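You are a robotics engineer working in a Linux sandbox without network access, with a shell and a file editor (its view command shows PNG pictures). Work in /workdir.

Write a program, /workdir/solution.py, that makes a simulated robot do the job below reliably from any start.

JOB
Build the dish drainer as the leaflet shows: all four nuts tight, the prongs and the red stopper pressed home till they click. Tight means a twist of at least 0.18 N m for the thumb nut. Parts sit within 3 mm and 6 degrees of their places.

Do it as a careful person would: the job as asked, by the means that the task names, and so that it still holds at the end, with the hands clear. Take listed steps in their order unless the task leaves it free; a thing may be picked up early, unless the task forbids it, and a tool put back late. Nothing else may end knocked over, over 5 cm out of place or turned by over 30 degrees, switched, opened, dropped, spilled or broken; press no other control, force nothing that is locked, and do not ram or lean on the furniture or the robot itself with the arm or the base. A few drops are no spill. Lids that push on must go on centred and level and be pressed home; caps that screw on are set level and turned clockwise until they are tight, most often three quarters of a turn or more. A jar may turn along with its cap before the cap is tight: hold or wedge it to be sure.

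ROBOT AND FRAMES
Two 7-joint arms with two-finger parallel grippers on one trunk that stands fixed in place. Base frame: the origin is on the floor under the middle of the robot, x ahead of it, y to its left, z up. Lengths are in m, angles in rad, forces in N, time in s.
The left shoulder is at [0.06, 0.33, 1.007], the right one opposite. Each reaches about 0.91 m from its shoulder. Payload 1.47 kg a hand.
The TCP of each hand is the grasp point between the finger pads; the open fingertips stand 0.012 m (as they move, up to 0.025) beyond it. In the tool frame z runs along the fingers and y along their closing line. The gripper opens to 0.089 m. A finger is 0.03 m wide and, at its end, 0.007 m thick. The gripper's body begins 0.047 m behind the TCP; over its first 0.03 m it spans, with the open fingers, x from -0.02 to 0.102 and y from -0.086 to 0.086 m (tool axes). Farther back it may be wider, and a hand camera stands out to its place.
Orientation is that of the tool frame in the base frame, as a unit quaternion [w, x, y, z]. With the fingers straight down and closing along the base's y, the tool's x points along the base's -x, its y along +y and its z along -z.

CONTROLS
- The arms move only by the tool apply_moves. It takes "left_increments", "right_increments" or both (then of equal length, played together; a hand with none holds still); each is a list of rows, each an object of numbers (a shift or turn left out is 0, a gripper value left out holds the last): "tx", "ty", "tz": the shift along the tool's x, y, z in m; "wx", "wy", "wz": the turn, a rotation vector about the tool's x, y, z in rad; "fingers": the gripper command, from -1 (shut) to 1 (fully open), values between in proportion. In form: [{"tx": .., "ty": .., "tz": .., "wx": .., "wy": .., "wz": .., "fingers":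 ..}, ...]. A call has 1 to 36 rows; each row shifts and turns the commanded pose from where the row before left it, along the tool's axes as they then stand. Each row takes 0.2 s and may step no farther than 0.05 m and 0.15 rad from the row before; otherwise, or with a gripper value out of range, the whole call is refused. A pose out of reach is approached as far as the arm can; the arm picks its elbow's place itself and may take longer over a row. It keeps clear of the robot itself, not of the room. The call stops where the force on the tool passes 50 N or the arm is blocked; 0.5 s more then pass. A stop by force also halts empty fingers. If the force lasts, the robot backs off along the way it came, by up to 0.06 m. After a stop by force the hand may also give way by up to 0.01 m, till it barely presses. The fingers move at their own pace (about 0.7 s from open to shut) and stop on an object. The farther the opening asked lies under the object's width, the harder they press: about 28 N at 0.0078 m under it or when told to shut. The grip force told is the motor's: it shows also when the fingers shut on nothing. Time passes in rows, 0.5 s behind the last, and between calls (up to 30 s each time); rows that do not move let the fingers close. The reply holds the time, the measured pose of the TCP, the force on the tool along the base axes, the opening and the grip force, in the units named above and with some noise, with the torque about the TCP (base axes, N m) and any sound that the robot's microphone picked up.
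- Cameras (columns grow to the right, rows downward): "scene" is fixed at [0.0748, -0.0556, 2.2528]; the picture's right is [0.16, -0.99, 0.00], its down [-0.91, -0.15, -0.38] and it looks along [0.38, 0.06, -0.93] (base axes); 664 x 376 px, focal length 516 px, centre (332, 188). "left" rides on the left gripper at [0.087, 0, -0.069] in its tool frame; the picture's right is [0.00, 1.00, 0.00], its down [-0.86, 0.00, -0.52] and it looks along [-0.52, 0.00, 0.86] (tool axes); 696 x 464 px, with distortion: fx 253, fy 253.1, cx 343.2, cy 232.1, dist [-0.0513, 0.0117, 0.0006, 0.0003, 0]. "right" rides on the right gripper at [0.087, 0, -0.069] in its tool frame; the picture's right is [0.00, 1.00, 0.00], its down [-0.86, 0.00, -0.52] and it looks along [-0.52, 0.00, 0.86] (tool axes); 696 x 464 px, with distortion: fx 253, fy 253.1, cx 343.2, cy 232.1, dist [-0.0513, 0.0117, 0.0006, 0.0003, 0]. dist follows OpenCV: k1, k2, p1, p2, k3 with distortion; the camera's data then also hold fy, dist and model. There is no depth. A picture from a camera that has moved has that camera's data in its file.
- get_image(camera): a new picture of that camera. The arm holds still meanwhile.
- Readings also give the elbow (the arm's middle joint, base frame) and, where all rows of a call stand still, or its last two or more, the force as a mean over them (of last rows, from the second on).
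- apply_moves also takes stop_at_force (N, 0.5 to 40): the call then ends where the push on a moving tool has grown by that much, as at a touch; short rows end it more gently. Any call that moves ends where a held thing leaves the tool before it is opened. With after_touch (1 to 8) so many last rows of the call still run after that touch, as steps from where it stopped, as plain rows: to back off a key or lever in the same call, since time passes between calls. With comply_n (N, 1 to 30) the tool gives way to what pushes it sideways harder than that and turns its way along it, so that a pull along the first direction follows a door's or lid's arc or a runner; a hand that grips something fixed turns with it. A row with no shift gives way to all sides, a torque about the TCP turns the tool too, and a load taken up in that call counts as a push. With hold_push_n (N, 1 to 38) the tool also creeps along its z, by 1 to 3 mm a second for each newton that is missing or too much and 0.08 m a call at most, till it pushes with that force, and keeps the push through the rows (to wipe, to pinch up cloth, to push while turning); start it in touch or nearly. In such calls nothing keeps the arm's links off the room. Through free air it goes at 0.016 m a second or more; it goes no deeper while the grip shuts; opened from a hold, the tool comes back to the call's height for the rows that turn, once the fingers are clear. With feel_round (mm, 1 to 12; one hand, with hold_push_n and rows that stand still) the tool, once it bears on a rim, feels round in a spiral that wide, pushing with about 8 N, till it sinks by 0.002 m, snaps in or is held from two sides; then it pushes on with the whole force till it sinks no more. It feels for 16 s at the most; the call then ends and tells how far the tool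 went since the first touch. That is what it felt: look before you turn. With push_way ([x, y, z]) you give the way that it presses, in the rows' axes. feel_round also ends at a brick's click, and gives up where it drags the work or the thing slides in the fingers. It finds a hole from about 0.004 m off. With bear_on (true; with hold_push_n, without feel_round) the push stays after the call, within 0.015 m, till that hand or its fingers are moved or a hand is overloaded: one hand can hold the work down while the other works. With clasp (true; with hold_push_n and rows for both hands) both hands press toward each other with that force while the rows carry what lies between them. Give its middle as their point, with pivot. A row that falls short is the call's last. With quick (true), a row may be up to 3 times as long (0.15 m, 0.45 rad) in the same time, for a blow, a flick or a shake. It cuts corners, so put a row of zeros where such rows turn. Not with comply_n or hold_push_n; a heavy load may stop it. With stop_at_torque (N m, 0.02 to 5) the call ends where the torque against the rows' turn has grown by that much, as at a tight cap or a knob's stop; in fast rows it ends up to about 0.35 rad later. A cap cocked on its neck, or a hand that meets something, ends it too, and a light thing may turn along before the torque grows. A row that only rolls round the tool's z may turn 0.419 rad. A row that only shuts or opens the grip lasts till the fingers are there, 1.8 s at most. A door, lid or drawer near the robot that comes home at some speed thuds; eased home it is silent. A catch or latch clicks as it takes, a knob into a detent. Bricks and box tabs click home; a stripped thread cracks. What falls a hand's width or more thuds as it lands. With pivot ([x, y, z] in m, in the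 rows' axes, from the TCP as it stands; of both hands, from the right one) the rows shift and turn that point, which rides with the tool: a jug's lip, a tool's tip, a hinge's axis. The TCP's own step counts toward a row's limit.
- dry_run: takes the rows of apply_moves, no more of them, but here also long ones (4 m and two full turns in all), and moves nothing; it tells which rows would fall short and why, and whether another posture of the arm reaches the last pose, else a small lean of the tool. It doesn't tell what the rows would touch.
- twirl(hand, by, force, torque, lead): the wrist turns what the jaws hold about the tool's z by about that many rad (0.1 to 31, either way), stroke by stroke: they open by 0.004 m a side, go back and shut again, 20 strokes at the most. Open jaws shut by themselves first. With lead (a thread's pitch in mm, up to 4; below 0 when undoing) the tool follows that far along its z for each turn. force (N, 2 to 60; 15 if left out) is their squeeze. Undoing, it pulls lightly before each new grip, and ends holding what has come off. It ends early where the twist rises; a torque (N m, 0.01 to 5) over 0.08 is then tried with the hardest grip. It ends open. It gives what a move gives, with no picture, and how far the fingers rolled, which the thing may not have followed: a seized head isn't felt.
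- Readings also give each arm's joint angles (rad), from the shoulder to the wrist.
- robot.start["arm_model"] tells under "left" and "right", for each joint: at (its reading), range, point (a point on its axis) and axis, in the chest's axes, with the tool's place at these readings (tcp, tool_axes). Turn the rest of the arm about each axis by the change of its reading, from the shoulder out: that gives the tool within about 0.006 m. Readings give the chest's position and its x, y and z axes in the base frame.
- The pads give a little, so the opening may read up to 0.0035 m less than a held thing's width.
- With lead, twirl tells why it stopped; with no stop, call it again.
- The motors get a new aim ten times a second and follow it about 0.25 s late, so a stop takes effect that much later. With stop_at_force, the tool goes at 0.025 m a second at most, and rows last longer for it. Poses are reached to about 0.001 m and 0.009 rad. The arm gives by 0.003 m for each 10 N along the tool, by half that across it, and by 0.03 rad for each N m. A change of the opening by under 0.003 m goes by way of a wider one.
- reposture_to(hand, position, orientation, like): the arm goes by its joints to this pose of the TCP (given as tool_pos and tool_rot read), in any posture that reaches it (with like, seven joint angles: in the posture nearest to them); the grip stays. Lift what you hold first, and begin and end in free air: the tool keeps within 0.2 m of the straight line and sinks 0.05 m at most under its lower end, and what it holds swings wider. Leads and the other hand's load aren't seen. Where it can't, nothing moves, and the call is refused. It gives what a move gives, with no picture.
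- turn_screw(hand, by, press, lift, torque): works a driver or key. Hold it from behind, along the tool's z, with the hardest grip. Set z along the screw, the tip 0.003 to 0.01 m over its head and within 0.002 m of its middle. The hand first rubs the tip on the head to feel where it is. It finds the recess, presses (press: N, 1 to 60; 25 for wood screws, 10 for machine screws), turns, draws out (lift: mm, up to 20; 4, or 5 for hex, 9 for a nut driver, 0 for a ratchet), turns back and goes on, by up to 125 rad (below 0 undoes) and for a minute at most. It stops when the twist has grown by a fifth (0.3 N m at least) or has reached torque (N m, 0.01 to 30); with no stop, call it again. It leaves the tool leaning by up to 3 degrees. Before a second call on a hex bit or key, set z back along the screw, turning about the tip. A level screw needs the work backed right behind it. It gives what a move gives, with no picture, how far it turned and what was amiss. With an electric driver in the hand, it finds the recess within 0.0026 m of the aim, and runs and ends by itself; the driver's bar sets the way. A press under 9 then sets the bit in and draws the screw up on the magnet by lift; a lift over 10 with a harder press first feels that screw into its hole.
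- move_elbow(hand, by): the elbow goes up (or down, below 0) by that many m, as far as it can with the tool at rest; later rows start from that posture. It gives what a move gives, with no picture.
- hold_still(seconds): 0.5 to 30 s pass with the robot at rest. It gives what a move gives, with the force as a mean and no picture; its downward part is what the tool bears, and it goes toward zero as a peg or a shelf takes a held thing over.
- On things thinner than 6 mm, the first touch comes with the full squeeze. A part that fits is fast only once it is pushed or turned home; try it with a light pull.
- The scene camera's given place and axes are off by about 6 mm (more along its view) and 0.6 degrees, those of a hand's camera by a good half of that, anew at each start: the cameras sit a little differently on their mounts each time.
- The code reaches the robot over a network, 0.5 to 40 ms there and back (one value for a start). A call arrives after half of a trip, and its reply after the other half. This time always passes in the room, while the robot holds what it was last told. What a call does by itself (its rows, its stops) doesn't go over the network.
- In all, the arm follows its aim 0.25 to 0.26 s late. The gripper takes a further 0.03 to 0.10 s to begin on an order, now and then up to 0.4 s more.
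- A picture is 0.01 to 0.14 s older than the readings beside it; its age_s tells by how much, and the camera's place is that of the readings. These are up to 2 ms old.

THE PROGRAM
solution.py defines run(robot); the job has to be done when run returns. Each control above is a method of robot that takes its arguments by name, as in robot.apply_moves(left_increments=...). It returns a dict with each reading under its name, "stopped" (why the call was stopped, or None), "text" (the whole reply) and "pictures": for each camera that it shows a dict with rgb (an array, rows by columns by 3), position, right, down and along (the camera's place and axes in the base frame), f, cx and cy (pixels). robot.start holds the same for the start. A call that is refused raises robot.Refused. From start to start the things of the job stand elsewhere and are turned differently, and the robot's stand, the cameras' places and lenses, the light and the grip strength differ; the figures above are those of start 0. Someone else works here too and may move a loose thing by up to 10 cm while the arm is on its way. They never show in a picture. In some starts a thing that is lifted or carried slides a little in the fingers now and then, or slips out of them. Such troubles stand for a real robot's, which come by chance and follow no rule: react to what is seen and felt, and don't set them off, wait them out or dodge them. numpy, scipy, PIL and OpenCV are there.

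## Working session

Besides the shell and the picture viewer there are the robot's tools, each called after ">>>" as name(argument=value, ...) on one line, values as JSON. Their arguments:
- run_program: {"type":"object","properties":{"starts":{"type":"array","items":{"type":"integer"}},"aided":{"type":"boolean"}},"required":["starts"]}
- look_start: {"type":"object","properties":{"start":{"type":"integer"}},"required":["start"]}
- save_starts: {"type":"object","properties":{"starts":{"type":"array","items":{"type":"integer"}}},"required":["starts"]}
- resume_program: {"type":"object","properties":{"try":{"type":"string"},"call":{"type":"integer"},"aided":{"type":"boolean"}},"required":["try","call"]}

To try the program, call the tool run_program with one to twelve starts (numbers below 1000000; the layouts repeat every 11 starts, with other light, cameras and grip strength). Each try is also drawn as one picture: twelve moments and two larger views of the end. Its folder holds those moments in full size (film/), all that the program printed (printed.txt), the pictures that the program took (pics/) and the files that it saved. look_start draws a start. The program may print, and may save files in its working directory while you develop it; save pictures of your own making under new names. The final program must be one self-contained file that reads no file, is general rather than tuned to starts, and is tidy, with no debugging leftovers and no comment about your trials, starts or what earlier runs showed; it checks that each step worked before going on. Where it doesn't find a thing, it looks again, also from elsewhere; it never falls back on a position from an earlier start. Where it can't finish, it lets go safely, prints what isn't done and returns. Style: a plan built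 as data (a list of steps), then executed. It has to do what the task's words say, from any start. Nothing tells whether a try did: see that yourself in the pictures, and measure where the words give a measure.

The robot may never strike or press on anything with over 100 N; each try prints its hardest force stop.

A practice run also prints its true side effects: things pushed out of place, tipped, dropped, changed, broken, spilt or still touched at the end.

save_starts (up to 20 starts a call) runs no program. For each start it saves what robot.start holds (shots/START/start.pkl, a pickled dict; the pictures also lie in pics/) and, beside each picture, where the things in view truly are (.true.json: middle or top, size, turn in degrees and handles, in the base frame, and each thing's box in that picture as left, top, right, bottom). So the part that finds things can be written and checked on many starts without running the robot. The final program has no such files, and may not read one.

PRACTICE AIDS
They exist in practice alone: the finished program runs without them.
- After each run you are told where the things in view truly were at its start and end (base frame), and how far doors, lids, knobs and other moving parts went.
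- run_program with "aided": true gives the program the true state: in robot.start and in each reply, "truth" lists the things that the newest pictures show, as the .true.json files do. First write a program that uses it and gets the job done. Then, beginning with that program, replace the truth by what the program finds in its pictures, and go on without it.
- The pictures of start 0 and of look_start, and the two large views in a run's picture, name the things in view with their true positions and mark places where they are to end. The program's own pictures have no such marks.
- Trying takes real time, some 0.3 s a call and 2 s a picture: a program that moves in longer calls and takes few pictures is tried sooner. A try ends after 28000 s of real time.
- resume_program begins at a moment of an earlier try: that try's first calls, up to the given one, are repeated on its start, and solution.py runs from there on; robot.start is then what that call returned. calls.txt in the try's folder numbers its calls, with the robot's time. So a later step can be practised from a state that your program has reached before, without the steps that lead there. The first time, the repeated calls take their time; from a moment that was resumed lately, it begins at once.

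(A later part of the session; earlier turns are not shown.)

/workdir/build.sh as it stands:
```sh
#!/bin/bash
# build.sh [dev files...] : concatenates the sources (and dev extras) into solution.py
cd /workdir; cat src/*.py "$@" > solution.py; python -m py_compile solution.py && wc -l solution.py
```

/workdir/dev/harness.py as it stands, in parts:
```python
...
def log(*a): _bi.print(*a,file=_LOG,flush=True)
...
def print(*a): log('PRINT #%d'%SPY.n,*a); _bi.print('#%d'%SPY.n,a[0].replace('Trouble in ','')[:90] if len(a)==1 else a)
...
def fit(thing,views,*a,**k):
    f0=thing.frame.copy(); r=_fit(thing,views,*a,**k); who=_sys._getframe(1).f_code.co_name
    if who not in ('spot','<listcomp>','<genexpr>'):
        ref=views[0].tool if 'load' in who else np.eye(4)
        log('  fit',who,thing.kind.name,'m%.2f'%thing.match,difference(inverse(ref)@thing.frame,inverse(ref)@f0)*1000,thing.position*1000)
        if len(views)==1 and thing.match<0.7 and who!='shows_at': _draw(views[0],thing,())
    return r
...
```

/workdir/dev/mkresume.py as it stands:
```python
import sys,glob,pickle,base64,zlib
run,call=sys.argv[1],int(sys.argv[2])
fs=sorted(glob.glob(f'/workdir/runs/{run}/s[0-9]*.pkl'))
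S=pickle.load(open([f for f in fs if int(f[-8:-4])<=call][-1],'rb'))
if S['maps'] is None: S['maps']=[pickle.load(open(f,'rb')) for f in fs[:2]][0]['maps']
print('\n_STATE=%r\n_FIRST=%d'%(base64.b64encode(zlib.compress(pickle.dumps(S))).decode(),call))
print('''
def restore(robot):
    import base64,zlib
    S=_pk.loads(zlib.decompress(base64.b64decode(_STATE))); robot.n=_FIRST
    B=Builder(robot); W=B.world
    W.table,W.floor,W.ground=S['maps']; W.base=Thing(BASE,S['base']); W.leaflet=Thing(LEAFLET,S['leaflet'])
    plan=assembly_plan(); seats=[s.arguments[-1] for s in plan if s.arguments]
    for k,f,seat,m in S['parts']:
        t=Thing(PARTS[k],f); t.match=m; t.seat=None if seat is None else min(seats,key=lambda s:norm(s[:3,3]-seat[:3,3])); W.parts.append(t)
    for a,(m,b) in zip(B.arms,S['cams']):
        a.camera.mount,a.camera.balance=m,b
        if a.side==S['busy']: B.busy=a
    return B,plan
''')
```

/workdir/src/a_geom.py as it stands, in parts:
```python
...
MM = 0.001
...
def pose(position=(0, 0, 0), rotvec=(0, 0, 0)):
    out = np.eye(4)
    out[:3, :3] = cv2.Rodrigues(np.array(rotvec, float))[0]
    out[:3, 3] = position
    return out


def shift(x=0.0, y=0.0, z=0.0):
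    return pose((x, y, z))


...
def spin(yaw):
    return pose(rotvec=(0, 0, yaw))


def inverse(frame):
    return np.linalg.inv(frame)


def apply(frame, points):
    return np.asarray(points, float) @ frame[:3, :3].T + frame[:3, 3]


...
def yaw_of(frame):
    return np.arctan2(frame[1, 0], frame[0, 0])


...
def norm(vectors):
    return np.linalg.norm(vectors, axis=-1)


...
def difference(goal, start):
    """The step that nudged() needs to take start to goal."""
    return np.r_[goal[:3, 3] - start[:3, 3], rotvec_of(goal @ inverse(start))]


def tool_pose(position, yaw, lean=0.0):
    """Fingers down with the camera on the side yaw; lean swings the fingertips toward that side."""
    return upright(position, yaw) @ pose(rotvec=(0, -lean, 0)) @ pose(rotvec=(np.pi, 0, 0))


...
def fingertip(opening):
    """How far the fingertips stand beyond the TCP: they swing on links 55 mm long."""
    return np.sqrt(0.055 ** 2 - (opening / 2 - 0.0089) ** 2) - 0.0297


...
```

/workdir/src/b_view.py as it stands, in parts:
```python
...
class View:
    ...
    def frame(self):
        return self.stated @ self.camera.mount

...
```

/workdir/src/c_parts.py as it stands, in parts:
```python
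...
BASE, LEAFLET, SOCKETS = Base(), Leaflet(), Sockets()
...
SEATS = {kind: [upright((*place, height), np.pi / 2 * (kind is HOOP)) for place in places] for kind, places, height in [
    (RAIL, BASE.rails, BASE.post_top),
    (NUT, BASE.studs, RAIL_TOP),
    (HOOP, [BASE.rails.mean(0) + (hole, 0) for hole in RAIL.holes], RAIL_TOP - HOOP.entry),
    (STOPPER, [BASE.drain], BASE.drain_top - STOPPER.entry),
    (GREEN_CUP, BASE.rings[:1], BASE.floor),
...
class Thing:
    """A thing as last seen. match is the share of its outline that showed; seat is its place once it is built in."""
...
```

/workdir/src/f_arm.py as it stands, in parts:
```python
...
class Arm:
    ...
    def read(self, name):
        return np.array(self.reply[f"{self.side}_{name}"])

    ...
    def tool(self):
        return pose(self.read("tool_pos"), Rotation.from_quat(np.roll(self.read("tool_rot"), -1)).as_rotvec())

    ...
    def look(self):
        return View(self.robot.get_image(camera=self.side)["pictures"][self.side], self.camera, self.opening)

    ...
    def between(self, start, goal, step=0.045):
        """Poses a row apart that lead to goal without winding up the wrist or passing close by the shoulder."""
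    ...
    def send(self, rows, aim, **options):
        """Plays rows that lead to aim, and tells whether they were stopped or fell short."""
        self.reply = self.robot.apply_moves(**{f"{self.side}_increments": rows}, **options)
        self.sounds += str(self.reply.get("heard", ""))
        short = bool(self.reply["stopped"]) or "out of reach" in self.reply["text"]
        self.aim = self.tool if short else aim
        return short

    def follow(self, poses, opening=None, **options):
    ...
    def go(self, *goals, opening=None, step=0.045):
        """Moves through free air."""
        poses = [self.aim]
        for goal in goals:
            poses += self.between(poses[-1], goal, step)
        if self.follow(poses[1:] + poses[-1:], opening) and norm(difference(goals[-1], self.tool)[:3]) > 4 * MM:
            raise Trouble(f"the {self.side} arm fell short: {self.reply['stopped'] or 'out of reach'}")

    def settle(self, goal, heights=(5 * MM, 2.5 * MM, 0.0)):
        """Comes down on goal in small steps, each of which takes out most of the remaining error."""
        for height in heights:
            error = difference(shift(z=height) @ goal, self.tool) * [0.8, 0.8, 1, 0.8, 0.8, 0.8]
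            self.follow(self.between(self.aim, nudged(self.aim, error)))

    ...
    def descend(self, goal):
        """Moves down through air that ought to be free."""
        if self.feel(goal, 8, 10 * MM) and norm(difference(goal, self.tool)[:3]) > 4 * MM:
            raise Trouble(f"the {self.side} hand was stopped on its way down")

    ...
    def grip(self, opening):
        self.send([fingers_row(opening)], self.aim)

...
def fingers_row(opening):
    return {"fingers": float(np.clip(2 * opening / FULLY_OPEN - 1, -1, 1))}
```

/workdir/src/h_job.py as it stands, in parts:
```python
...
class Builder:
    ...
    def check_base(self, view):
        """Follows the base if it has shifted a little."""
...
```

```bash
cd /workdir; cat dev/x1.py | cut -c1-220; for r in 012_start122 013_start122; do echo == $r; grep -vE " pic |fit |inhand" runs/$r/log.txt | sed -E "s/ j \[[^]]*\]//; s/stopped in row ([0-9]+).*/r\1/; s/apply [0-9]+ t [0-9.]+//" | cut -c1-170 | tail -90; done
```

```text
def _run(robot):
    B,plan=restore(robot); W=B.world
    seats=[s.arguments[1] for s in plan if s.arguments and s.arguments[0] is HOOP]
    HOOP.entry=13*MM; HOOP.grip_depth=11*MM
    for s in seats: s[2,3]-=1*MM
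    def truth():
        log('  truth',sorted([((apply(inverse(W.base.frame),t['centre'])*1000).round().astype(int).tolist()[:2],t['tilt']) for t in SPY.truth if 'hoop' in t['name'] and norm(apply(inverse(W.base.frame),t['centre'])[:2])<
    for seat,bank,mode in zip(seats,(0.3,0.3,0.3,0.3,0.3,0.3),('t0.03','q0.15','side','none','t0.05','t-0.04')):
        HOOP.grip=lambda lean,offset: shift(z=HOOP.top)@pose(rotvec=(bank,0,0))@tool_pose((0,0,0),0,lean)@shift(z=HOOP.grip_depth-fingertip(HOOP.width))
        carry=B.choose(HOOP,seat); arm=carry.arm; thing=carry.thing
        log('CARRY',bank,mode,carry.cost,arm.side,thing.position*1000)
        tool=thing.frame@carry.grip
        B.travel(arm,tool,carry.opening)
        arm.go(tool@shift(z=-0.025)); v=arm.look(); fit(thing,[v]); tool=thing.frame@carry.grip
        arm.feel(tool,5,4*MM)
        arm.grip(0)
        B.load,B.hold=thing,inverse(arm.tool)@thing.frame
        B.hold[1,3]-=(B.hold@carry.grip)[1,3]
        arm.go(shift(z=25*MM)@arm.aim,step=10*MM)
        try: B.insert(arm,inverse(W.base.frame)@carry.target)
        except Trouble as t: print(t); return
        c=shift(*(arm.tool@B.hold)[:3,3])
        if mode[0]=='t':
            arm.follow([c@spin(a)@inverse(c)@arm.aim for a in np.r_[np.linspace(0,1,5)[1:],1,1,1]*float(mode[1:])])
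        elif mode[0]=='q':
            arm.follow([c@spin(a)@inverse(c)@arm.aim for a in np.linspace(0,0.07,15)[1:]],stop_at_torque=float(mode[1:]))
        elif mode=='side':
            arm.feel(shift(*-4*MM*W.base.frame[:3,0])@arm.aim,3,0.5*MM)
        log('TWISTED',arm.read('force'),arm.read('wrist_torque').tolist(),difference(inverse(W.base.frame)@arm.tool@B.hold,inverse(W.base.frame)@carry.target)*1000)
        thing.seat=seat; B.load=None
        arm.grip(0.0146); arm.look(); truth()
        arm.go(arm.aim@shift(z=-0.02)); B.rise(arm); B.check_base(arm.look()); truth()
    B.withdraw()
    for i in range(3):
        robot.hold_still(seconds=20); robot.get_image(camera='scene'); truth()
    for step in plan[-6:]:
        for i in range(3):
            try:
                step.action(B,*step.arguments); break
            except Trouble as t: print(t)
        robot.get_image(camera='scene'); truth()
    B.withdraw(); robot.get_image(camera='scene'); truth()
== 012_start122
   #461 r  [644.8  18.9 872.3] F [-0.1, 0.5, -0.5] Tz 0.02 w 5.3 25.8 {'stop_at_force': 4} STOP r5
   #462 r  [646.1  16.8 885.6] F [0.6, 1.0, 0.2] Tz 0.01 w 5.3 26.1   
   #464 r  [645.   17.3 881.9] F [0.5, 0.5, 0.1] Tz -0.01 w 5.3 25.6   
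   #465 r  [645.6  16.6 880.9] F [0.4, -0.2, 0.3] Tz 0.01 w 5.3 26.0   
   #466 r  [644.4  17.8 876. ] F [0.2, -0.2, -1.0] Tz 0.04 w 5.3 25.7   
   #467 r  [644.3  17.7 860.4] F [0.0, -0.3, 0.6] Tz 0.0 w 5.3 26.1 {'stop_at_force': 4} STOP r10
   #468 r  [644.2  18.5 860.3] F [-0.1, -0.4, 1.4] Tz 0.01 w 5.3 26.1 {'stop_at_force': 10} STOP r7

  truth [([-112, 27, 67], 0, [0.763, 0.851])]
   #470 r  [644.4  19.3 859.9] F [0.1, -0.1, 0.8] Tz 0.0 w 5.3 25.4 {'stop_at_force': 20} STOP r12

  truth [([-112, 27, 67], 0, [0.763, 0.851])]
   #472 r  [645.2  21.1 857.4] F [-6.4, 0.6, 23.1] Tz -0.07 w 5.3 26.6 {'stop_at_force': 30}  

  truth [([-113, 28, 67], 2, [0.763, 0.851])]
   #474 r  [648.4  19.5 837.1] F [0.2, 0.2, 19.9] Tz 0.03 w 6.0 25.7 {'stop_at_force': 38}  

  truth [([-112, 28, 67], 0, [0.763, 0.851])]
   #476 r  [648.7  19.1 836.8] F [0.6, 0.2, -0.7] Tz 0.03 w 24.0 0.0   
  truth [([-107, 27, 67], 7, [0.763, 0.851])]
   #478 r  [639.6  17.5 848.8] F [0.3, 1.2, 0.4] Tz -0.02 w 24.0 0.0   
   #479 r  [639.8  17.  892.7] F [1.2, -0.2, -1.1] Tz -0.02 w 24.0 0.1   
  truth [([-107, 27, 67], 8, [0.763, 0.851])]
CARRY 0.3 0.3147180383181909 right [ 720.2 -319.9  747. ]
   #481 r  [ 719.8 -317.1  891.8] F [-0.3, -0.3, 0.9] Tz -0.01 w 18.9 0.0   
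   #483 r  [ 719.4 -322.1  866.2] F [0.1, 0.8, 0.5] Tz -0.02 w 18.9 0.1   
   #485 r  [ 719.6 -316.3  842.5] F [-0.4, 0.1, -0.5] Tz 0.0 w 18.9 0.1 {'stop_at_force': 5}  
   #486 r  [ 720.  -315.5  844.2] F [-0.5, 0.8, 0.4] Tz -0.03 w 18.9 0.0   
   #487 r  [ 720.  -315.5  844. ] F [-0.1, 0.3, -0.3] Tz 0.01 w 4.9 26.2   
   #488 r  [ 720.2 -316.6  868.4] F [0.0, 0.2, 0.0] Tz -0.02 w 4.9 25.4   
> insert
   #489 r  [647.9 -18.2 964.1] F [-0.5, 0.9, -0.3] Tz -0.02 w 4.9 25.4   
   #491 r  [647.8 -17.8 884.7] F [0.0, -0.9, -0.6] Tz 0.03 w 4.9 26.0   
   #493 r  [647.3 -16.5 881. ] F [0.3, -0.6, -0.3] Tz 0.03 w 4.9 25.7   
   #494 r  [648.1 -16.7 879.3] F [-0.7, 0.6, 0.4] Tz -0.02 w 4.9 26.2   
   #495 r  [647.8 -16.3 876.2] F [-0.2, -0.5, -0.4] Tz -0.02 w 4.9 25.4   
   #496 r  [647.7 -16.1 860.1] F [0.6, -0.4, 0.2] Tz -0.03 w 4.9 25.9 {'stop_at_force': 4} STOP r10
   #497 r  [649.1 -14.5 853.4] F [0.8, 0.1, 15.2] Tz 0.33 w 4.4 26.7 {'stop_at_force': 38}  

  truth [([-81, 27, 67], 1, [0.763, 0.851]), ([-107, 28, 67], 8, [0.763, 0.851])]
   #499 r  [649.  -15.  851.7] F [-0.4, 0.2, 0.1] Tz -0.02 w 23.9 0.1   
  truth [([-77, 27, 67], 8, [0.763, 0.851]), ([-114, 27, 67], 2, [0.763, 0.851])]
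   #501 r  [649.  -24.6 868.1] F [0.4, 1.1, 0.2] Tz 0.04 w 23.9 0.1   
   #502 r  [648.7 -25.2 893.3] F [-0.3, 0.1, -0.2] Tz -0.01 w 23.9 0.1   
  truth [([-77, 27, 67], 8, [0.763, 0.851]), ([-114, 27, 67], 2, [0.763, 0.851])]
CARRY -0.45 1.8624736293127198 right [ 720.1 -395.8  747. ]
   #504 r  [ 717.4 -383.3  897.1] F [0.2, 0.5, 0.2] Tz 0.01 w 19.1 0.1   
   #506 r  [ 713.2 -371.5  863.5] F [0.0, -0.2, 0.5] Tz -0.03 w 19.1 0.1   
   #508 r  [ 717.3 -383.8  842.8] F [-0.3, 0.7, -1.3] Tz 0.01 w 19.1 0.1 {'stop_at_force': 5}  
   #509 r  [ 717.7 -383.1  842.2] F [-0.7, 0.7, -0.7] Tz 0.02 w 19.1 0.1   
   #510 r  [ 717.6 -383.1  842.1] F [-0.3, -0.3, 0.1] Tz 0.01 w 4.7 25.5   
   #511 r  [ 718.2 -384.2  867. ] F [0.0, 0.4, 0.8] Tz 0.02 w 4.7 26.2   
> insert
   #512 r  [644.4 -37.4 961.2] F [-0.2, -0.7, -0.4] Tz -0.01 w 4.7 25.7   
   #514 r  [644.7 -37.2 882.3] F [1.2, -0.4, -0.1] Tz 0.03 w 4.7 25.1   
   #516 r  [645.3 -37.  880.8] F [0.0, 0.6, -0.1] Tz 0.02 w 4.7 25.6   
   #517 r  [645.1 -36.3 878.2] F [0.2, 0.4, -0.6] Tz -0.02 w 4.7 26.1   
   #518 r  [645.2 -36.2 876. ] F [0.2, 0.0, -1.1] Tz -0.01 w 4.7 25.6   
   #519 r  [645.3 -35.2 859.1] F [1.1, 0.0, 0.9] Tz -0.03 w 4.7 26.3 {'stop_at_force': 4} STOP r10
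   #520 r  [645.5 -34.8 858.8] F [2.1, 0.9, 0.2] Tz 0.03 w 4.7 26.2 {'stop_at_force': 20} STOP r11

  truth [([-77, 27, 67], 6, [0.763, 0.851]), ([-113, 27, 67], 2, [0.763, 0.851]), ([-52, 27, 67], 1, [0.763, 0.851])]
   #522 r  [645.3 -35.3 858.5] F [0.1, -0.3, 0.3] Tz 0.03 w 23.9 0.1   
  truth [([-86, 27, 67], 8, [0.763, 0.851]), ([-113, 27, 67], 2, [0.763, 0.851]), ([-56, 27, 67], 8, [0.763, 0.851])]
   #524 r  [639.4 -22.3 885.1] F [-0.3, -0.7, -0.8] Tz -0.04 w 23.9 0.1   
   #525 r  [640.2 -22.8 896.5] F [0.0, -0.4, 0.7] Tz 0.03 w 23.9 0.0   
  truth [([-86, 27, 67], 8, [0.763, 0.851]), ([-113, 27, 67], 2, [0.763, 0.851]), ([-56, 27, 67], 8, [0.763, 0.851])]
CARRY 0.45 1.687338389997953 right [ 720.2 -434.2  747. ]
   #527 r  [ 716.6 -431.7  894.7] F [0.3, -0.1, 0.4] Tz 0.01 w 18.6 0.0   
   #529 r  [ 711.8 -440.2  864.7] F [-0.8, 0.4, -0.9] Tz -0.01 w 18.6 0.0   
   #531 r  [ 715.6 -432.3  840.4] F [0.7, 0.3, 0.0] Tz 0.01 w 18.6 0.1 {'stop_at_force': 5}  
   #532 r  [ 718.3 -431.6  843.9] F [0.4, 0.9, 0.5] Tz 0.01 w 18.6 0.1   
   #533 r  [ 718.2 -431.6  843.7] F [0.9, 0.4, 0.0] Tz 0.02 w 4.7 25.7   
   #534 r  [ 718.3 -431.7  869.4] F [-0.4, -0.2, 0.6] Tz -0.01 w 4.7 25.7   
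> insert
   #535 r  [646.3 -76.8 963.9] F [-0.3, -1.1, -0.4] Tz 0.03 w 4.7 25.6   
   #537 r  [647.  -77.5 883.5] F [0.4, 0.1, 0.0] Tz -0.03 w 4.7 26.1   
   #539 r  [647.1 -77.9 881.3] F [0.4, -1.1, -0.5] Tz 0.0 w 4.7 25.8   
   #540 r  [647.2 -77.8 878.2] F [-0.1, 0.0, -0.9] Tz 0.0 w 4.7 25.7   
   #541 r  [648.1 -77.7 875.5] F [-0.9, 0.3, -0.1] Tz 0.02 w 4.7 25.7   
   #542 r  [647.7 -77.6 859.4] F [0.7, 0.1, 2.4] Tz 0.0 w 4.7 25.9 {'stop_at_force': 4}  
   #543 r  [647.6 -77.2 859.3] F [-0.1, -0.3, 1.2] Tz 0.01 w 4.7 25.6 {'stop_at_force': 10} STOP r6

  truth [([-87, 27, 67], 8, [0.763, 0.851]), ([-114, 27, 67], 2, [0.763, 0.851]), ([-57, 27, 67], 8, [0.763, 0.851]), ([-21, 27, 67], 0, [0.763, 0.851])]
   #545 r  [647.2 -77.8 859. ] F [-0.7, 0.8, 0.5] Tz -0.01 w 24.0 0.1   
  truth [([-87, 27, 67], 8, [0.763, 0.851]), ([-114, 27, 67], 2, [0.763, 0.851]), ([-57, 27, 67], 8, [0.763, 0.851]), ([-19, 27, 67], 4, [0.763, 0.851])]
   #547 r  [643.7 -91.8 886. ] F [0.4, 0.0, -1.2] Tz 0.03 w 24.0 0.1   
   #548 r  [643.1 -91.4 896.5] F [0.9, -0.3, -0.7] Tz 0.0 w 24.0 0.0   
  truth [([-87, 27, 67], 8, [0.763, 0.851]), ([-114, 27, 67], 2, [0.763, 0.851]), ([-57, 27, 67], 8, [0.763, 0.851]), ([-19, 27, 67], 4, [0.763, 0.851])]
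real 1137.3023717403412
== 013_start122
  spot pink cup [ 522.2 -480.1  744. ] s0.34 m0.85
   #667 r  [ 522.  -479.9  855. ] F [0.7, -0.1, 0.4] Tz 0.02 w 74.5 0.0   
   #668 r  [ 522.  -479.5  818.5] F [-0.9, -0.2, 0.3] Tz 0.01 w 74.5 0.1 {'stop_at_force': 5}  
   #669 r  [ 522.1 -480.   819. ] F [0.0, 0.0, 0.7] Tz 0.0 w 54.0 28.1   
   #670 r  [ 522.  -480.2  843.5] F [0.4, 0.3, -1.4] Tz 0.0 w 54.0 27.9   
> insert
   #671 r  [ 614.3 -220.3  939.5] F [-0.2, 0.2, -0.5] Tz -0.05 w 54.0 27.7   
   #673 r  [ 614.  -221.2  842.2] F [0.0, 0.2, 0.0] Tz 0.02 w 54.0 27.7   
   #675 r  [ 615.1 -220.8  839.8] F [-0.7, -0.4, -0.8] Tz -0.01 w 54.0 28.1   
   #676 r  [ 614.9 -220.9  838.7] F [0.5, 0.4, -0.4] Tz -0.03 w 54.0 27.0   
   #677 r  [ 614.8 -220.9  835. ] F [1.0, 1.1, 0.1] Tz -0.02 w 54.0 27.2   
   #678 r  [ 615.5 -220.5  823.2] F [0.4, -0.4, 0.9] Tz -0.01 w 54.0 27.8 {'stop_at_force': 4} STOP r8
   #679 r  [ 615.5 -220.5  823.2] F [-0.5, -0.8, 0.5] Tz 0.03 w 64.1 0.1   
   #680 r  [ 615.4 -220.   886.4] F [0.1, 0.0, -0.8] Tz 0.0 w 64.1 0.0   
  truth [('y cup', [127, -8, 52], 223, 0)]
  truth [([-111, 28], 0), ([-81, 28], 0), ([-56, 28], 8), ([-17, 27], 8), ([14, 28], 8), ([39, 28], 1)]
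> fit_part prong
> pick_up ('prong', 'left', array([639.8, 343.6, 744. ]), 'cost 0.0 lean 0.00')
   #683 r  [ 327.6 -361.4 1067.5] F [-0.4, -0.2, -0.6] Tz 0.0 w 64.1 0.1   
   #684 l  [639.  343.3 888.7] F [0.2, -0.3, 0.5] Tz 0.02 w 35.4 0.0   
  spot prong [638.4 343.2 744. ] s0.79 m0.92
   #686 l  [637.5 343.8 862.8] F [0.0, 0.5, 0.6] Tz -0.01 w 35.4 0.2   
  spot prong [638.5 342.8 744. ] s0.81 m0.90
   #688 l  [638.3 342.3 860.3] F [0.4, -0.3, 0.0] Tz 0.03 w 35.4 0.0   
   #689 l  [639.1 342.8 820.8] F [-0.2, -0.9, 0.2] Tz -0.03 w 35.4 0.1 {'stop_at_force': 5}  
   #690 l  [639.1 342.8 821. ] F [-0.4, -0.4, -0.1] Tz -0.01 w 15.3 27.9   
   #691 l  [639.7 342.5 845.7] F [-0.6, -0.5, -0.4] Tz -0.02 w 15.3 28.0   
> insert
   #692 l  [ 534.9 -137.1  941.1] F [0.3, -0.2, -0.2] Tz 0.0 w 15.3 27.3   
   #694 l  [ 535.6 -135.3  848.1] F [0.8, -0.2, 0.3] Tz 0.0 w 15.3 27.8   
   #696 l  [ 536.8 -135.8  846.8] F [-0.9, 0.2, -0.4] Tz 0.01 w 15.3 27.9   
   #697 l  [ 537.9 -136.2  843.9] F [0.3, 0.4, 0.2] Tz -0.01 w 15.3 27.9   
   #698 l  [ 536.4 -135.3  839.1] F [0.1, -0.2, 0.3] Tz -0.01 w 15.3 28.3   
   #699 l  [ 536.8 -135.7  825. ] F [0.4, -1.1, -0.2] Tz -0.03 w 15.3 27.9 {'stop_at_force': 4} STOP r10
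   #700 l  [ 535.8 -135.2  825.9] F [-0.5, 0.0, -0.4] Tz 0.02 w 25.1 0.1   
   #701 l  [ 537.2 -135.4  892.3] F [0.0, -1.0, 0.6] Tz 0.04 w 25.1 0.0   
  truth []
  truth [([-111, 27], 0), ([-80, 27], 0), ([-56, 27], 8), ([-16, 27], 8), ([14, 27], 8), ([39, 27], 1)]
> fit_part prong
> pick_up ('prong', 'right', array([ 528.6, -342.1,  744. ]), 'cost 0.0 lean 0.00')
   #704 l  [ 329.6  360.3 1072.2] F [0.5, 0.4, 0.5] Tz 0.01 w 25.1 0.1   
   #705 r  [ 527.8 -341.3  888.2] F [0.4, 0.0, 0.4] Tz 0.02 w 34.9 0.0   
  spot prong [ 529.4 -341.4  744. ] s0.75 m0.90
   #707 r  [ 528.  -341.5  862.5] F [-0.7, -0.2, 0.0] Tz -0.02 w 34.9 0.0   
  spot prong [ 529.2 -341.7  744. ] s0.78 m0.88
   #709 r  [ 530.  -341.3  858.4] F [0.9, 0.1, -0.6] Tz -0.01 w 34.9 0.0   
   #710 r  [ 529.6 -342.2  821.8] F [1.0, 0.4, -0.2] Tz 0.03 w 34.9 0.1 {'stop_at_force': 5}  
   #711 r  [ 529.6 -342.2  821.9] F [0.6, 0.3, 0.1] Tz 0.01 w 15.5 27.9   
   #712 r  [ 529.  -342.2  847.1] F [0.1, -0.4, -0.8] Tz 0.0 w 15.5 27.6   
> insert
   #713 r  [531.3 -55.9 942.5] F [0.8, -0.1, -0.4] Tz 0.01 w 15.2 28.6   
   #715 r  [532.7 -56.8 849.4] F [0.0, -0.2, 0.3] Tz 0.0 w 15.2 27.9   
   #717 r  [534.6 -55.1 847.1] F [0.2, 1.2, 0.3] Tz 0.02 w 15.2 28.1   
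   #718 r  [534.3 -55.1 844.4] F [0.5, 0.0, 0.3] Tz -0.01 w 15.2 27.9   
   #719 r  [535.  -54.9 842.4] F [0.3, -0.3, -0.2] Tz 0.0 w 15.2 28.6   
   #720 r  [534.9 -55.7 827.8] F [-1.1, -1.4, 0.1] Tz -0.02 w 15.2 27.6 {'stop_at_force': 4} STOP r10
   #721 r  [535.2 -54.7 828.9] F [0.3, 0.6, 0.3] Tz 0.01 w 25.4 0.0   
   #722 r  [533.8 -55.6 892.1] F [0.6, 0.0, 0.6] Tz 0.0 w 25.4 0.0   
  truth [('prong', [-39, -85, 52], 268, 0)]
  truth [([-110, 27], 0), ([-80, 28], 1), ([-55, 27], 8), ([-16, 27], 8), ([14, 27], 8), ([39, 28], 1)]
> fit_part prong
> pick_up ('prong', 'left', array([816.8, 134.6, 740. ]), 'cost 1.2 lean 0.45')
   #725 r  [ 329.6 -360.5 1069.7] F [0.0, -0.4, 0.4] Tz 0.01 w 25.4 0.1   
   #726 l  [811.3 133.9 896. ] F [0.3, 0.7, -0.4] Tz 0.0 w 35.0 0.0   
  spot prong [816.5 133.8 740. ] s0.63 m0.91
   #728 l  [811.2 132.8 865.3] F [0.5, -0.7, 0.1] Tz 0.0 w 35.0 0.1   
  spot prong [816.5 133.7 740. ] s0.58 m0.92
   #730 l  [811.8 135.6 861.3] F [-0.1, -0.5, -0.7] Tz 0.0 w 35.0 0.2   
   #731 l  [812.1 136.1 816.5] F [-0.4, 1.1, -0.1] Tz -0.04 w 35.0 0.1 {'stop_at_force': 5}  
   #732 l  [812.2 136.1 816.3] F [0.5, -0.8, 0.5] Tz -0.03 w 15.6 27.4   
   #733 l  [811.5 135.9 841.7] F [0.3, 0.2, 0.2] Tz 0.01 w 15.6 27.6   
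> insert
   #734 l  [526.8  27.6 943. ] F [0.8, 0.1, -0.2] Tz -0.03 w 15.6 27.8   
   #736 l  [527.2  27.1 850.4] F [-0.7, 0.4, 0.7] Tz 0.01 w 15.6 27.4   
   #738 l  [528.1  25.3 846.4] F [0.2, 0.6, 0.1] Tz -0.03 w 15.6 27.8   
   #739 l  [528.4  26.4 842.3] F [-0.8, 0.4, 0.6] Tz -0.01 w 15.6 27.9   
   #740 l  [529.8  26.1 840.5] F [-0.4, 0.6, -0.2] Tz 0.02 w 15.6 28.6   
   #741 l  [530.1  25.7 837. ] F [0.8, -0.4, -0.1] Tz 0.0 w 15.6 28.1 {'stop_at_force': 4} STOP r5
   #742 l  [527.2  26.8 848.1] F [0.5, 0.4, -0.3] Tz 0.01 w 15.6 27.9   
   #744 l  [528.8  26.5 845.7] F [0.2, 1.1, -0.3] Tz 0.01 w 15.6 27.4   
   #745 l  [528.1  26.  841.8] F [0.1, -0.1, -1.2] Tz -0.02 w 15.6 28.0   
   #746 l  [528.   26.3 840.4] F [0.5, 0.4, -0.6] Tz 0.01 w 15.6 27.8   
   #747 l  [528.2  26.7 824.4] F [-0.7, 1.1, -1.7] Tz -0.02 w 15.6 27.5 {'stop_at_force': 4} STOP r11
   #748 l  [528.8  26.1 825. ] F [-0.5, 0.5, -0.2] Tz 0.02 w 25.2 0.1   
   #749 l  [528.7  26.4 894.6] F [0.2, -0.2, -0.1] Tz 0.01 w 25.2 0.0   
  truth []
  truth [([-111, 27], 0), ([-81, 27], 1), ([-56, 27], 8), ([-17, 27], 8), ([13, 27], 8), ([38, 27], 1)]
   #752 l  [ 332.3  362.1 1069.6] F [0.1, 0.4, 0.3] Tz 0.02 w 25.2 0.0   
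  truth [([-111, 27], 0), ([-81, 27], 1), ([-56, 27], 8), ([-17, 27], 8), ([13, 27], 8), ([38, 27], 1)]
real 735.7200367450714
```

```bash
cd /workdir; cat > dev/x2.py <<'EOF'

def _run(robot):
    B,plan=restore(robot); W=B.world; W.base.match=1; arm=B.arms[1]
    rnd=np.random.default_rng(1)
    v=arm.look(); B.check_base(v); mount=Thing(SOCKETS,W.base.frame); fit(mount,[v],reaches=(3,2,2))
    seat=mount.frame@SEATS[HOOP][2]
    if seat[:3,0]@arm.tool[:3,0]<0: seat=seat@spin(np.pi)
    bank0=np.sign((inverse(seat)@arm.tool)[1,2])*0.3
    def G(bank,dy=0,yaw=0,dz=0): return seat@shift(0,dy,HOOP.top+dz)@spin(yaw)@pose(rotvec=(bank,0,0))@tool_pose((0,0,0),0)@shift(z=HOOP.grip_depth-fingertip(HOOP.width))
    log('START',difference(G(bank0),arm.tool)*1000)
    def truth():
        return sorted([(round((apply(inverse(seat),t['centre'])*1000)[1],1),t['tilt'],t['yaw']) for t in SPY.truth if 'hoop' in t['name'] and norm(apply(inverse(W.base.frame),t['centre'])[:2])<0.16])
    def off():
        p=inverse(seat)@arm.tool@shift(z=fingertip(HOOP.width)-HOOP.grip_depth)
        return 'dy %.1f dz %.1f yaw %.3f Tz %.2f Fz %.1f'%(p[1,3]*1000,(p[2,3]-HOOP.top)*1000,yaw_of(p),arm.read('wrist_torque')[2],arm.read('force')[2])
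    def turn(angles,**k):
        c=shift(*(arm.aim@shift(z=fingertip(HOOP.width)-HOOP.grip_depth))[:3,3])
        return arm.follow([c@spin(a)@inverse(c)@arm.aim for a in angles],**k)
    V={'a':(bank0,0,0,0),'b':(bank0,8,0,0.07),'g':(bank0,0,0,0.012),'c':(0,0,0,0),'d':(0,8,0,0.07),'e':(0,8,0,0),'f':(0,0,1.5,0),'h':(0,0,1.5,0.012)}
    fails=Counter(); tries=Counter(); arm.grip(0.009); n=0
    for rnd_no in range(30):
        for name,(bank,w,press,back) in V.items():
            if fails[name]>=2+tries[name]//8 and fails[name]>min(fails[k] for k in V): continue
            if n>=64: break
            n+=1
            dy=0 if rnd_no<5 else rnd.choice([-1,0,1])*MM
            s=rnd.choice([-1,1])
            arm.follow(arm.between(arm.aim,G(bank))+[G(bank)],0.008)
            arm.follow([G(bank,s*k*MM) for k in (4,8,9,4)]+[G(bank,dy,0,2.5*MM)])
            arm.settle(G(bank,dy),[0])
            if not w: arm.grip(0)
            if press: arm.follow([shift(z=-press*MM)@arm.aim])
            if w: turn(np.r_[0.04,0.08+0.008*np.arange(14)],stop_at_torque=0.1)
            else: turn(np.arange(1,13)*0.005,stop_at_torque=0.16)
            o1=off()
            if back: turn(-np.linspace(0,back,2+int(back/0.015))[1:])
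            o2=off()
            arm.send([fingers_row(0.02 if not bank else 0.017)]+[{}]*5,arm.aim)
            t=truth(); me=min(t,key=lambda x:abs(x[0])); bad=me[1]>2
            tries[name]+=1; fails[name]+=bad
            log('TRIAL',name,'s',s,o1,'|',o2 if back else '','->',t,'BAD' if bad else 'ok')
    print(str({k:(fails[k],tries[k]) for k in V}).replace(' ','').replace("'",''))
    arm.follow(arm.between(arm.aim,G(0))+[G(0)],0.008)
    for s in (0,1,-1):
        if s:
            y=min(truth(),key=lambda x:abs(x[0]))[0]*2.1*MM
            arm.go(G(0,y,0,0.03),opening=0.018); arm.descend(G(0,y)); arm.follow([G(0,y),G(0,0),G(0,s*4*MM),G(0,s*9*MM)],0.008)
        arm.grip(0.016); arm.go(shift(z=0.03)@arm.aim)
        for bank in (0,bank0): arm.go(G(bank,0,0,0.033)); arm.look(); log('VIEW',s,bank,truth())
EOF
python dev/mkresume.py 015_start143 566 > tmp/res.py; ./build.sh dev/harness.py tmp/res.py dev/x2.py; sed -n 564,568p runs/015_start143/calls.txt | cut -c1-200
```

```text
1853 solution.py
564 886.3 s apply_moves
565 887.0 s apply_moves
566 890.0 s apply_moves
567 891.8 s apply_moves
568 892.7 s apply_moves
```

```bash
cd /workdir; ls runs | tail -4; tail -5 solution.py | cut -c1-150
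```

```text
014_start139
014_start140
015_start143
015_start149
        if s:
            y=min(truth(),key=lambda x:abs(x[0]))[0]*2.1*MM
            arm.go(G(0,y,0,0.03),opening=0.018); arm.descend(G(0,y)); arm.follow([G(0,y),G(0,0),G(0,s*4*MM),G(0,s*9*MM)],0.008)
        arm.grip(0.016); arm.go(shift(z=0.03)@arm.aim)
        for bank in (0,bank0): arm.go(G(bank,0,0,0.033)); arm.look(); log('VIEW',s,bank,truth())
```

>>> resume_program(try="015_start143", call=566, aided=true)

```text
start 143: the program ran to its end; ended at 1535 s after 416 calls; force stops 0; side effects: none; picture: runs/016_start143/film.png
truly, at the start (base frame, m): drainer base middle [0.584, -0.036, 0.764], turned -177.0 degrees; beech rail middle [0.595, 0.25, 0.752], turned 0.0 degrees; beech rail middle [0.595, 0.305, 0.752], turned 0.0 degrees; plate hoop middle [0.67, -0.217, 0.791], turned -90.0 degrees; plate hoop middle [0.67, -0.254, 0.791], turned -90.0 degrees; plate hoop middle [0.67, -0.292, 0.791], turned -90.0 degrees; plate hoop middle [0.67, -0.33, 0.791], turned -90.0 degrees; plate hoop middle [0.67, -0.368, 0.791], turned -90.0 degrees; plate hoop middle [0.67, -0.406, 0.791], turned -90.0 degrees; cutlery cup middle [0.538, -0.287, 0.788], turned -19.0 degrees; cutlery cup middle [0.69, -0.469, 0.784], turned 4.0 degrees; thumb nut middle [0.575, 0.15, 0.748], turned -174.0 degrees; thumb nut middle [0.884, 0.334, 0.748], turned 58.0 degrees; thumb nut middle [0.513, 0.131, 0.748], turned -117.0 degrees; thumb nut middle [0.453, 0.158, 0.748], turned 57.0 degrees; glass prong middle [0.507, 0.532, 0.783], turned 154.0 degrees
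truly, at the end (base frame, m): drainer base middle [0.54, -0.035, 0.764], turned -176.0 degrees; beech rail middle [0.574, -0.004, 0.768], turned 4.0 degrees; beech rail middle [0.581, -0.114, 0.768], turned 4.0 degrees; plate hoop middle [0.651, -0.053, 0.807], turned 5.0 degrees; plate hoop middle [0.624, -0.055, 0.807], turned 4.0 degrees; plate hoop middle [0.597, -0.057, 0.807], turned 4.0 degrees; plate hoop middle [0.67, -0.33, 0.791], turned -90.0 degrees; plate hoop middle [0.67, -0.368, 0.791], turned -90.0 degrees; plate hoop middle [0.67, -0.406, 0.791], turned -90.0 degrees; cutlery cup middle [0.538, -0.287, 0.788], turned -19.0 degrees; cutlery cup middle [0.69, -0.469, 0.784], turned 4.0 degrees; thumb nut middle [0.683, 0.003, 0.784], turned 159.0 degrees; thumb nut middle [0.464, -0.012, 0.784], turned 68.0 degrees; thumb nut middle [0.471, -0.121, 0.784], turned -177.0 degrees; thumb nut middle [0.691, -0.107, 0.784], turned -18.0 degrees; glass prong middle [0.507, 0.532, 0.783], turned 154.0 degrees
#957 {a:(0,11),b:(2,6),g:(2,2),c:(0,11),d:(0,11),e:(0,11),f:(0,10),h:(2,2)}
```

```bash
cd /workdir; grep -E "START|TRIAL|VIEW|real" runs/016_start143/log.txt | sed -E 's/np.float64//g; s/\(\(/(/g; s/TRIAL //' | cut -c1-200
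```

```text
START [-0.3 -0.9 -0.1 -1.   4.  -3. ]
a s -1 dy 1.1 dz 1.1 yaw 0.017 Tz -0.03 Fz 0.3 |  -> [(-59.9), 0, 5.0), (-29.8), 0, 5.0), (0.3), 1, 5.0)] ok
b s 1 dy 0.8 dz -0.8 yaw 0.181 Tz -0.11 Fz -0.6 | dy 0.9 dz -0.7 yaw 0.115 Tz 0.00 Fz -0.2 -> [(-59.9), 0, 5.0), (-29.8), 0, 5.0), (0.3), 1, 5.0)] ok
g s 1 dy -0.3 dz 0.4 yaw 0.016 Tz -0.07 Fz 0.1 | dy -0.4 dz 0.4 yaw 0.007 Tz 0.00 Fz 0.5 -> [(-59.9), 0, 5.0), (-29.8), 0, 5.0), (-3.7), 4, 4.0)] BAD
c s 1 dy -0.5 dz 0.5 yaw 0.016 Tz -0.08 Fz 0.7 |  -> [(-59.9), 0, 5.0), (-29.8), 0, 5.0), (-0.6), 0, 5.0)] ok
d s -1 dy 0.5 dz 0.6 yaw 0.177 Tz -0.11 Fz 0.8 | dy 0.6 dz 0.5 yaw 0.107 Tz -0.05 Fz 0.6 -> [(-59.9), 0, 5.0), (-29.8), 0, 5.0), (0.3), 1, 5.0)] ok
e s -1 dy 0.3 dz 0.6 yaw 0.179 Tz -0.09 Fz -0.5 |  -> [(-59.9), 0, 5.0), (-29.8), 0, 5.0), (0.3), 0, 5.0)] ok
f s 1 dy 0.1 dz 1.2 yaw 0.016 Tz -0.09 Fz 1.2 |  -> [(-59.9), 0, 5.0), (-29.8), 1, 5.0), (0.3), 0, 5.0)] ok
h s 1 dy -0.6 dz 0.2 yaw 0.016 Tz -0.06 Fz 0.5 | dy -0.5 dz 0.2 yaw 0.008 Tz 0.03 Fz 0.8 -> [(-59.9), 0, 5.0), (-29.8), 1, 5.0), (-3.7), 6, 4.0)] BAD
a s -1 dy 0.0 dz 1.2 yaw 0.017 Tz -0.06 Fz 0.2 |  -> [(-59.9), 0, 5.0), (-29.8), 1, 5.0), (-0.7), 1, 5.0)] ok
b s -1 dy -0.2 dz 0.5 yaw 0.182 Tz -0.09 Fz 0.7 | dy -0.4 dz 0.4 yaw 0.115 Tz 0.00 Fz 0.0 -> [(-59.9), 0, 5.0), (-29.8), 1, 5.0), (-0.6), 1, 5.0)] ok
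g s 1 dy -0.1 dz 0.3 yaw 0.014 Tz -0.09 Fz -0.5 | dy -0.1 dz 0.3 yaw 0.006 Tz -0.02 Fz 0.8 -> [(-59.9), 0, 5.0), (-29.8), 1, 5.0), (-3.7), 5, 4.0)] BAD
c s -1 dy -0.4 dz -0.6 yaw 0.016 Tz -0.02 Fz 0.8 |  -> [(-59.9), 0, 5.0), (-29.8), 1, 5.0), (-0.6), 0, 5.0)] ok
d s -1 dy -0.1 dz -0.0 yaw 0.179 Tz -0.11 Fz 0.2 | dy 0.1 dz 0.1 yaw 0.111 Tz -0.02 Fz -0.6 -> [(-59.9), 0, 5.0), (-29.8), 1, 5.0), (0.3), 0, 5.0)] ok
e s 1 dy -0.0 dz 1.1 yaw 0.177 Tz -0.08 Fz 0.0 |  -> [(-59.9), 0, 5.0), (-29.8), 1, 5.0), (0.3), 0, 5.0)] ok
f s -1 dy -0.6 dz -0.2 yaw 0.016 Tz -0.09 Fz 0.9 |  -> [(-59.9), 0, 5.0), (-29.8), 1, 5.0), (-0.7), 0, 5.0)] ok
h s -1 dy -0.1 dz -0.3 yaw 0.016 Tz -0.08 Fz 0.4 | dy 0.1 dz -0.2 yaw 0.011 Tz 0.00 Fz 0.5 -> [(-59.9), 0, 5.0), (-29.8), 1, 5.0), (3.3), 6, 4.0)] BAD
a s 1 dy 0.5 dz 0.1 yaw 0.017 Tz -0.11 Fz 0.3 |  -> [(-59.9), 0, 5.0), (-29.8), 1, 5.0), (0.3), 0, 5.0)] ok
b s 1 dy -0.7 dz -0.3 yaw 0.185 Tz -0.09 Fz 0.1 | dy -0.5 dz 0.7 yaw 0.118 Tz 0.02 Fz 0.4 -> [(-59.9), 0, 5.0), (-29.8), 1, 5.0), (-0.7), 1, 5.0)] ok
c s -1 dy -0.6 dz 0.3 yaw 0.016 Tz -0.08 Fz -0.6 |  -> [(-59.9), 0, 5.0), (-29.8), 1, 5.0), (-0.7), 0, 5.0)] ok
d s -1 dy 0.5 dz -0.2 yaw 0.181 Tz -0.09 Fz 1.2 | dy 0.0 dz -0.0 yaw 0.117 Tz -0.02 Fz 0.4 -> [(-59.9), 0, 5.0), (-29.8), 1, 5.0), (0.3), 1, 5.0)] ok
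e s 1 dy -0.3 dz 0.9 yaw 0.179 Tz -0.08 Fz -0.5 |  -> [(-59.9), 0, 5.0), (-29.8), 1, 5.0), (-0.6), 0, 5.0)] ok
f s 1 dy 0.1 dz 0.7 yaw 0.016 Tz -0.13 Fz 0.5 |  -> [(-59.9), 0, 5.0), (-29.8), 1, 5.0), (-0.6), 0, 5.0)] ok
a s 1 dy 0.0 dz -0.4 yaw 0.015 Tz -0.09 Fz 0.7 |  -> [(-59.9), 0, 5.0), (-29.8), 1, 5.0), (0.3), 0, 5.0)] ok
b s 1 dy -0.2 dz -0.6 yaw 0.180 Tz -0.07 Fz -0.2 | dy 0.1 dz -1.2 yaw 0.118 Tz 0.00 Fz 0.3 -> [(-59.9), 0, 5.0), (-29.8), 1, 5.0), (0.3), 1, 5.0)] ok
c s 1 dy 0.5 dz -0.9 yaw 0.016 Tz -0.10 Fz 0.0 |  -> [(-59.9), 0, 5.0), (-29.8), 1, 5.0), (0.3), 1, 5.0)] ok
d s -1 dy -0.5 dz 0.1 yaw 0.181 Tz -0.08 Fz 0.2 | dy -1.1 dz -0.0 yaw 0.111 Tz -0.02 Fz 0.3 -> [(-59.9), 0, 5.0), (-28.8), 2, 5.0), (-0.7), 1, 5.0)] ok
e s -1 dy 0.0 dz 0.5 yaw 0.177 Tz -0.08 Fz 0.2 |  -> [(-59.9), 0, 5.0), (-31.8), 1, 4.0), (-0.6), 0, 5.0)] ok
f s 1 dy -0.9 dz -0.2 yaw 0.016 Tz -0.12 Fz 0.9 |  -> [(-59.9), 0, 5.0), (-31.8), 1, 4.0), (-0.6), 0, 5.0)] ok
a s -1 dy 0.2 dz 0.7 yaw 0.017 Tz -0.08 Fz 0.3 |  -> [(-59.9), 0, 5.0), (-31.8), 1, 4.0), (-0.6), 0, 5.0)] ok
b s -1 dy -0.8 dz 0.3 yaw 0.180 Tz -0.08 Fz 0.5 | dy -0.1 dz 0.5 yaw 0.117 Tz 0.01 Fz -0.4 -> [(-59.9), 0, 5.0), (-31.8), 1, 4.0), (2.3), 3, 4.0)] BAD
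c s -1 dy 0.3 dz 0.9 yaw 0.016 Tz -0.09 Fz 0.5 |  -> [(-59.9), 0, 5.0), (-31.8), 1, 4.0), (0.3), 1, 5.0)] ok
d s -1 dy 1.1 dz -1.1 yaw 0.181 Tz -0.11 Fz 0.2 | dy 1.0 dz -1.1 yaw 0.114 Tz 0.04 Fz -0.8 -> [(-59.9), 0, 5.0), (-31.8), 1, 4.0), (0.3), 1, 5.0)] ok
e s 1 dy -0.6 dz 0.2 yaw 0.177 Tz -0.10 Fz 0.2 |  -> [(-59.9), 1, 5.0), (-31.8), 1, 4.0), (-0.6), 0, 5.0)] ok
f s -1 dy 0.1 dz 0.3 yaw 0.016 Tz -0.10 Fz 0.4 |  -> [(-59.9), 1, 5.0), (-31.8), 1, 4.0), (0.3), 0, 5.0)] ok
a s -1 dy -0.8 dz 0.3 yaw 0.017 Tz -0.06 Fz -0.8 |  -> [(-59.9), 1, 5.0), (-31.8), 1, 4.0), (-0.7), 1, 5.0)] ok
b s -1 dy 0.5 dz 1.4 yaw 0.181 Tz -0.12 Fz -0.5 | dy 0.8 dz 1.7 yaw 0.121 Tz 0.02 Fz -0.8 -> [(-59.9), 1, 5.0), (-31.8), 1, 4.0), (2.3), 4, 4.0)] BAD
c s -1 dy 0.0 dz 0.8 yaw 0.016 Tz -0.08 Fz 0.4 |  -> [(-59.9), 1, 5.0), (-31.8), 1, 4.0), (0.3), 0, 5.0)] ok
d s 1 dy -1.9 dz 0.2 yaw 0.177 Tz -0.12 Fz -0.1 | dy -1.4 dz 0.9 yaw 0.110 Tz 0.02 Fz -0.8 -> [(-59.9), 1, 5.0), (-31.8), 1, 4.0), (-0.7), 1, 5.0)] ok
e s -1 dy -1.9 dz -0.7 yaw 0.177 Tz -0.09 Fz -0.1 |  -> [(-59.9), 1, 5.0), (-31.8), 1, 4.0), (-0.7), 1, 5.0)] ok
f s -1 dy -0.1 dz -0.6 yaw 0.016 Tz -0.08 Fz 1.6 |  -> [(-59.9), 1, 5.0), (-31.8), 1, 4.0), (0.3), 0, 5.0)] ok
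a s 1 dy -1.7 dz 0.6 yaw 0.015 Tz -0.09 Fz 0.3 |  -> [(-59.9), 1, 5.0), (-31.8), 1, 4.0), (-0.6), 1, 5.0)] ok
c s 1 dy 0.8 dz 0.5 yaw 0.016 Tz -0.07 Fz 0.2 |  -> [(-59.9), 1, 5.0), (-31.8), 1, 4.0), (0.3), 1, 5.0)] ok
d s 1 dy -0.7 dz 0.1 yaw 0.179 Tz -0.08 Fz 0.4 | dy -0.7 dz -0.1 yaw 0.113 Tz -0.01 Fz -0.4 -> [(-59.9), 1, 5.0), (-31.8), 1, 4.0), (-0.6), 0, 5.0)] ok
e s 1 dy -0.6 dz -0.2 yaw 0.181 Tz -0.05 Fz 0.6 |  -> [(-59.9), 1, 5.0), (-31.8), 1, 4.0), (-0.6), 0, 5.0)] ok
f s -1 dy 1.6 dz -0.1 yaw 0.016 Tz -0.07 Fz 1.0 |  -> [(-59.9), 1, 5.0), (-31.8), 1, 4.0), (0.3), 1, 5.0)] ok
a s -1 dy 0.2 dz -0.3 yaw 0.018 Tz -0.05 Fz 0.4 |  -> [(-59.9), 1, 5.0), (-31.8), 1, 4.0), (1.3), 2, 5.0)] ok
c s 1 dy -0.8 dz 0.1 yaw 0.016 Tz -0.05 Fz -0.3 |  -> [(-59.9), 1, 5.0), (-31.8), 1, 4.0), (-0.7), 0, 5.0)] ok
d s 1 dy -0.0 dz 0.4 yaw 0.181 Tz -0.14 Fz 0.4 | dy -0.0 dz 0.9 yaw 0.111 Tz 0.01 Fz 0.1 -> [(-59.9), 1, 5.0), (-31.8), 1, 4.0), (0.3), 0, 5.0)] ok
e s -1 dy -0.1 dz -0.1 yaw 0.179 Tz -0.11 Fz 0.8 |  -> [(-59.9), 1, 5.0), (-31.8), 1, 4.0), (0.3), 0, 5.0)] ok
f s 1 dy 0.1 dz 0.1 yaw 0.016 Tz -0.08 Fz 1.8 |  -> [(-59.9), 1, 5.0), (-31.8), 2, 4.0), (0.3), 0, 5.0)] ok
a s 1 dy 0.1 dz 0.4 yaw 0.014 Tz -0.11 Fz 0.3 |  -> [(-59.9), 1, 5.0), (-31.8), 2, 4.0), (-0.6), 0, 5.0)] ok
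c s 1 dy 0.0 dz 0.6 yaw 0.016 Tz -0.06 Fz -0.5 |  -> [(-59.9), 1, 5.0), (-31.8), 2, 4.0), (0.3), 0, 5.0)] ok
d s 1 dy 0.2 dz 0.2 yaw 0.178 Tz -0.10 Fz 0.2 | dy 0.3 dz 0.2 yaw 0.111 Tz -0.03 Fz 0.3 -> [(-59.9), 1, 5.0), (-31.8), 2, 4.0), (0.3), 0, 5.0)] ok
e s -1 dy -0.2 dz -0.0 yaw 0.179 Tz -0.12 Fz 1.8 |  -> [(-59.9), 1, 5.0), (-31.8), 2, 4.0), (0.3), 0, 5.0)] ok
f s 1 dy 0.2 dz -0.0 yaw 0.016 Tz -0.06 Fz 0.3 |  -> [(-59.9), 1, 5.0), (-31.8), 2, 4.0), (0.3), 0, 5.0)] ok
a s -1 dy 0.2 dz -0.2 yaw 0.018 Tz -0.06 Fz -0.2 |  -> [(-59.9), 1, 5.0), (-31.8), 2, 4.0), (-0.7), 0, 5.0)] ok
c s -1 dy 0.2 dz 0.3 yaw 0.016 Tz -0.04 Fz -0.3 |  -> [(-58.9), 1, 5.0), (-31.8), 2, 4.0), (0.3), 0, 5.0)] ok
d s 1 dy -0.5 dz 0.1 yaw 0.179 Tz -0.12 Fz 0.4 | dy -0.4 dz 0.1 yaw 0.110 Tz 0.06 Fz 0.1 -> [(-58.9), 1, 5.0), (-31.8), 2, 4.0), (-0.7), 0, 5.0)] ok
e s 1 dy 0.3 dz 0.7 yaw 0.177 Tz -0.12 Fz -0.6 |  -> [(-58.9), 1, 5.0), (-31.8), 2, 4.0), (0.3), 0, 5.0)] ok
f s 1 dy -1.3 dz 0.4 yaw 0.016 Tz -0.07 Fz -0.1 |  -> [(-58.9), 2, 5.0), (-31.8), 2, 4.0), (-0.6), 1, 5.0)] ok
a s -1 dy 0.5 dz -0.5 yaw 0.018 Tz -0.08 Fz 0.3 |  -> [(-58.9), 2, 5.0), (-31.8), 2, 4.0), (0.3), 1, 5.0)] ok
c s 1 dy 0.1 dz 0.1 yaw 0.016 Tz -0.10 Fz 0.2 |  -> [(-58.9), 2, 5.0), (-31.8), 2, 4.0), (0.3), 0, 5.0)] ok
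d s 1 dy -0.3 dz -0.1 yaw 0.181 Tz -0.09 Fz 0.1 | dy -0.6 dz -0.4 yaw 0.113 Tz 0.03 Fz -0.1 -> [(-58.9), 2, 5.0), (-31.8), 2, 4.0), (-0.7), 0, 5.0)] ok
e s 1 dy 0.3 dz -0.4 yaw 0.177 Tz -0.12 Fz 0.2 |  -> [(-58.9), 2, 5.0), (-31.8), 2, 4.0), (0.3), 0, 5.0)] ok
VIEW 0 0 [(-58.9), 2, 5.0), (-31.8), 2, 4.0), (0.3), 0, 5.0)]
VIEW 0 -0.3 [(-58.9), 2, 5.0), (-31.8), 2, 4.0), (0.3), 0, 5.0)]
VIEW 1 0 [(-58.9), 2, 5.0), (-31.8), 2, 4.0), (4.3), 8, 4.0)]
VIEW 1 -0.3 [(-58.9), 2, 5.0), (-31.8), 2, 4.0), (4.3), 8, 4.0)]
VIEW -1 0 [(-58.9), 2, 5.0), (-31.8), 2, 4.0), (-4.7), 8, 4.0)]
VIEW -1 -0.3 [(-58.9), 2, 5.0), (-31.8), 2, 4.0), (-4.7), 8, 4.0)]
real 2512.2303879261017
```

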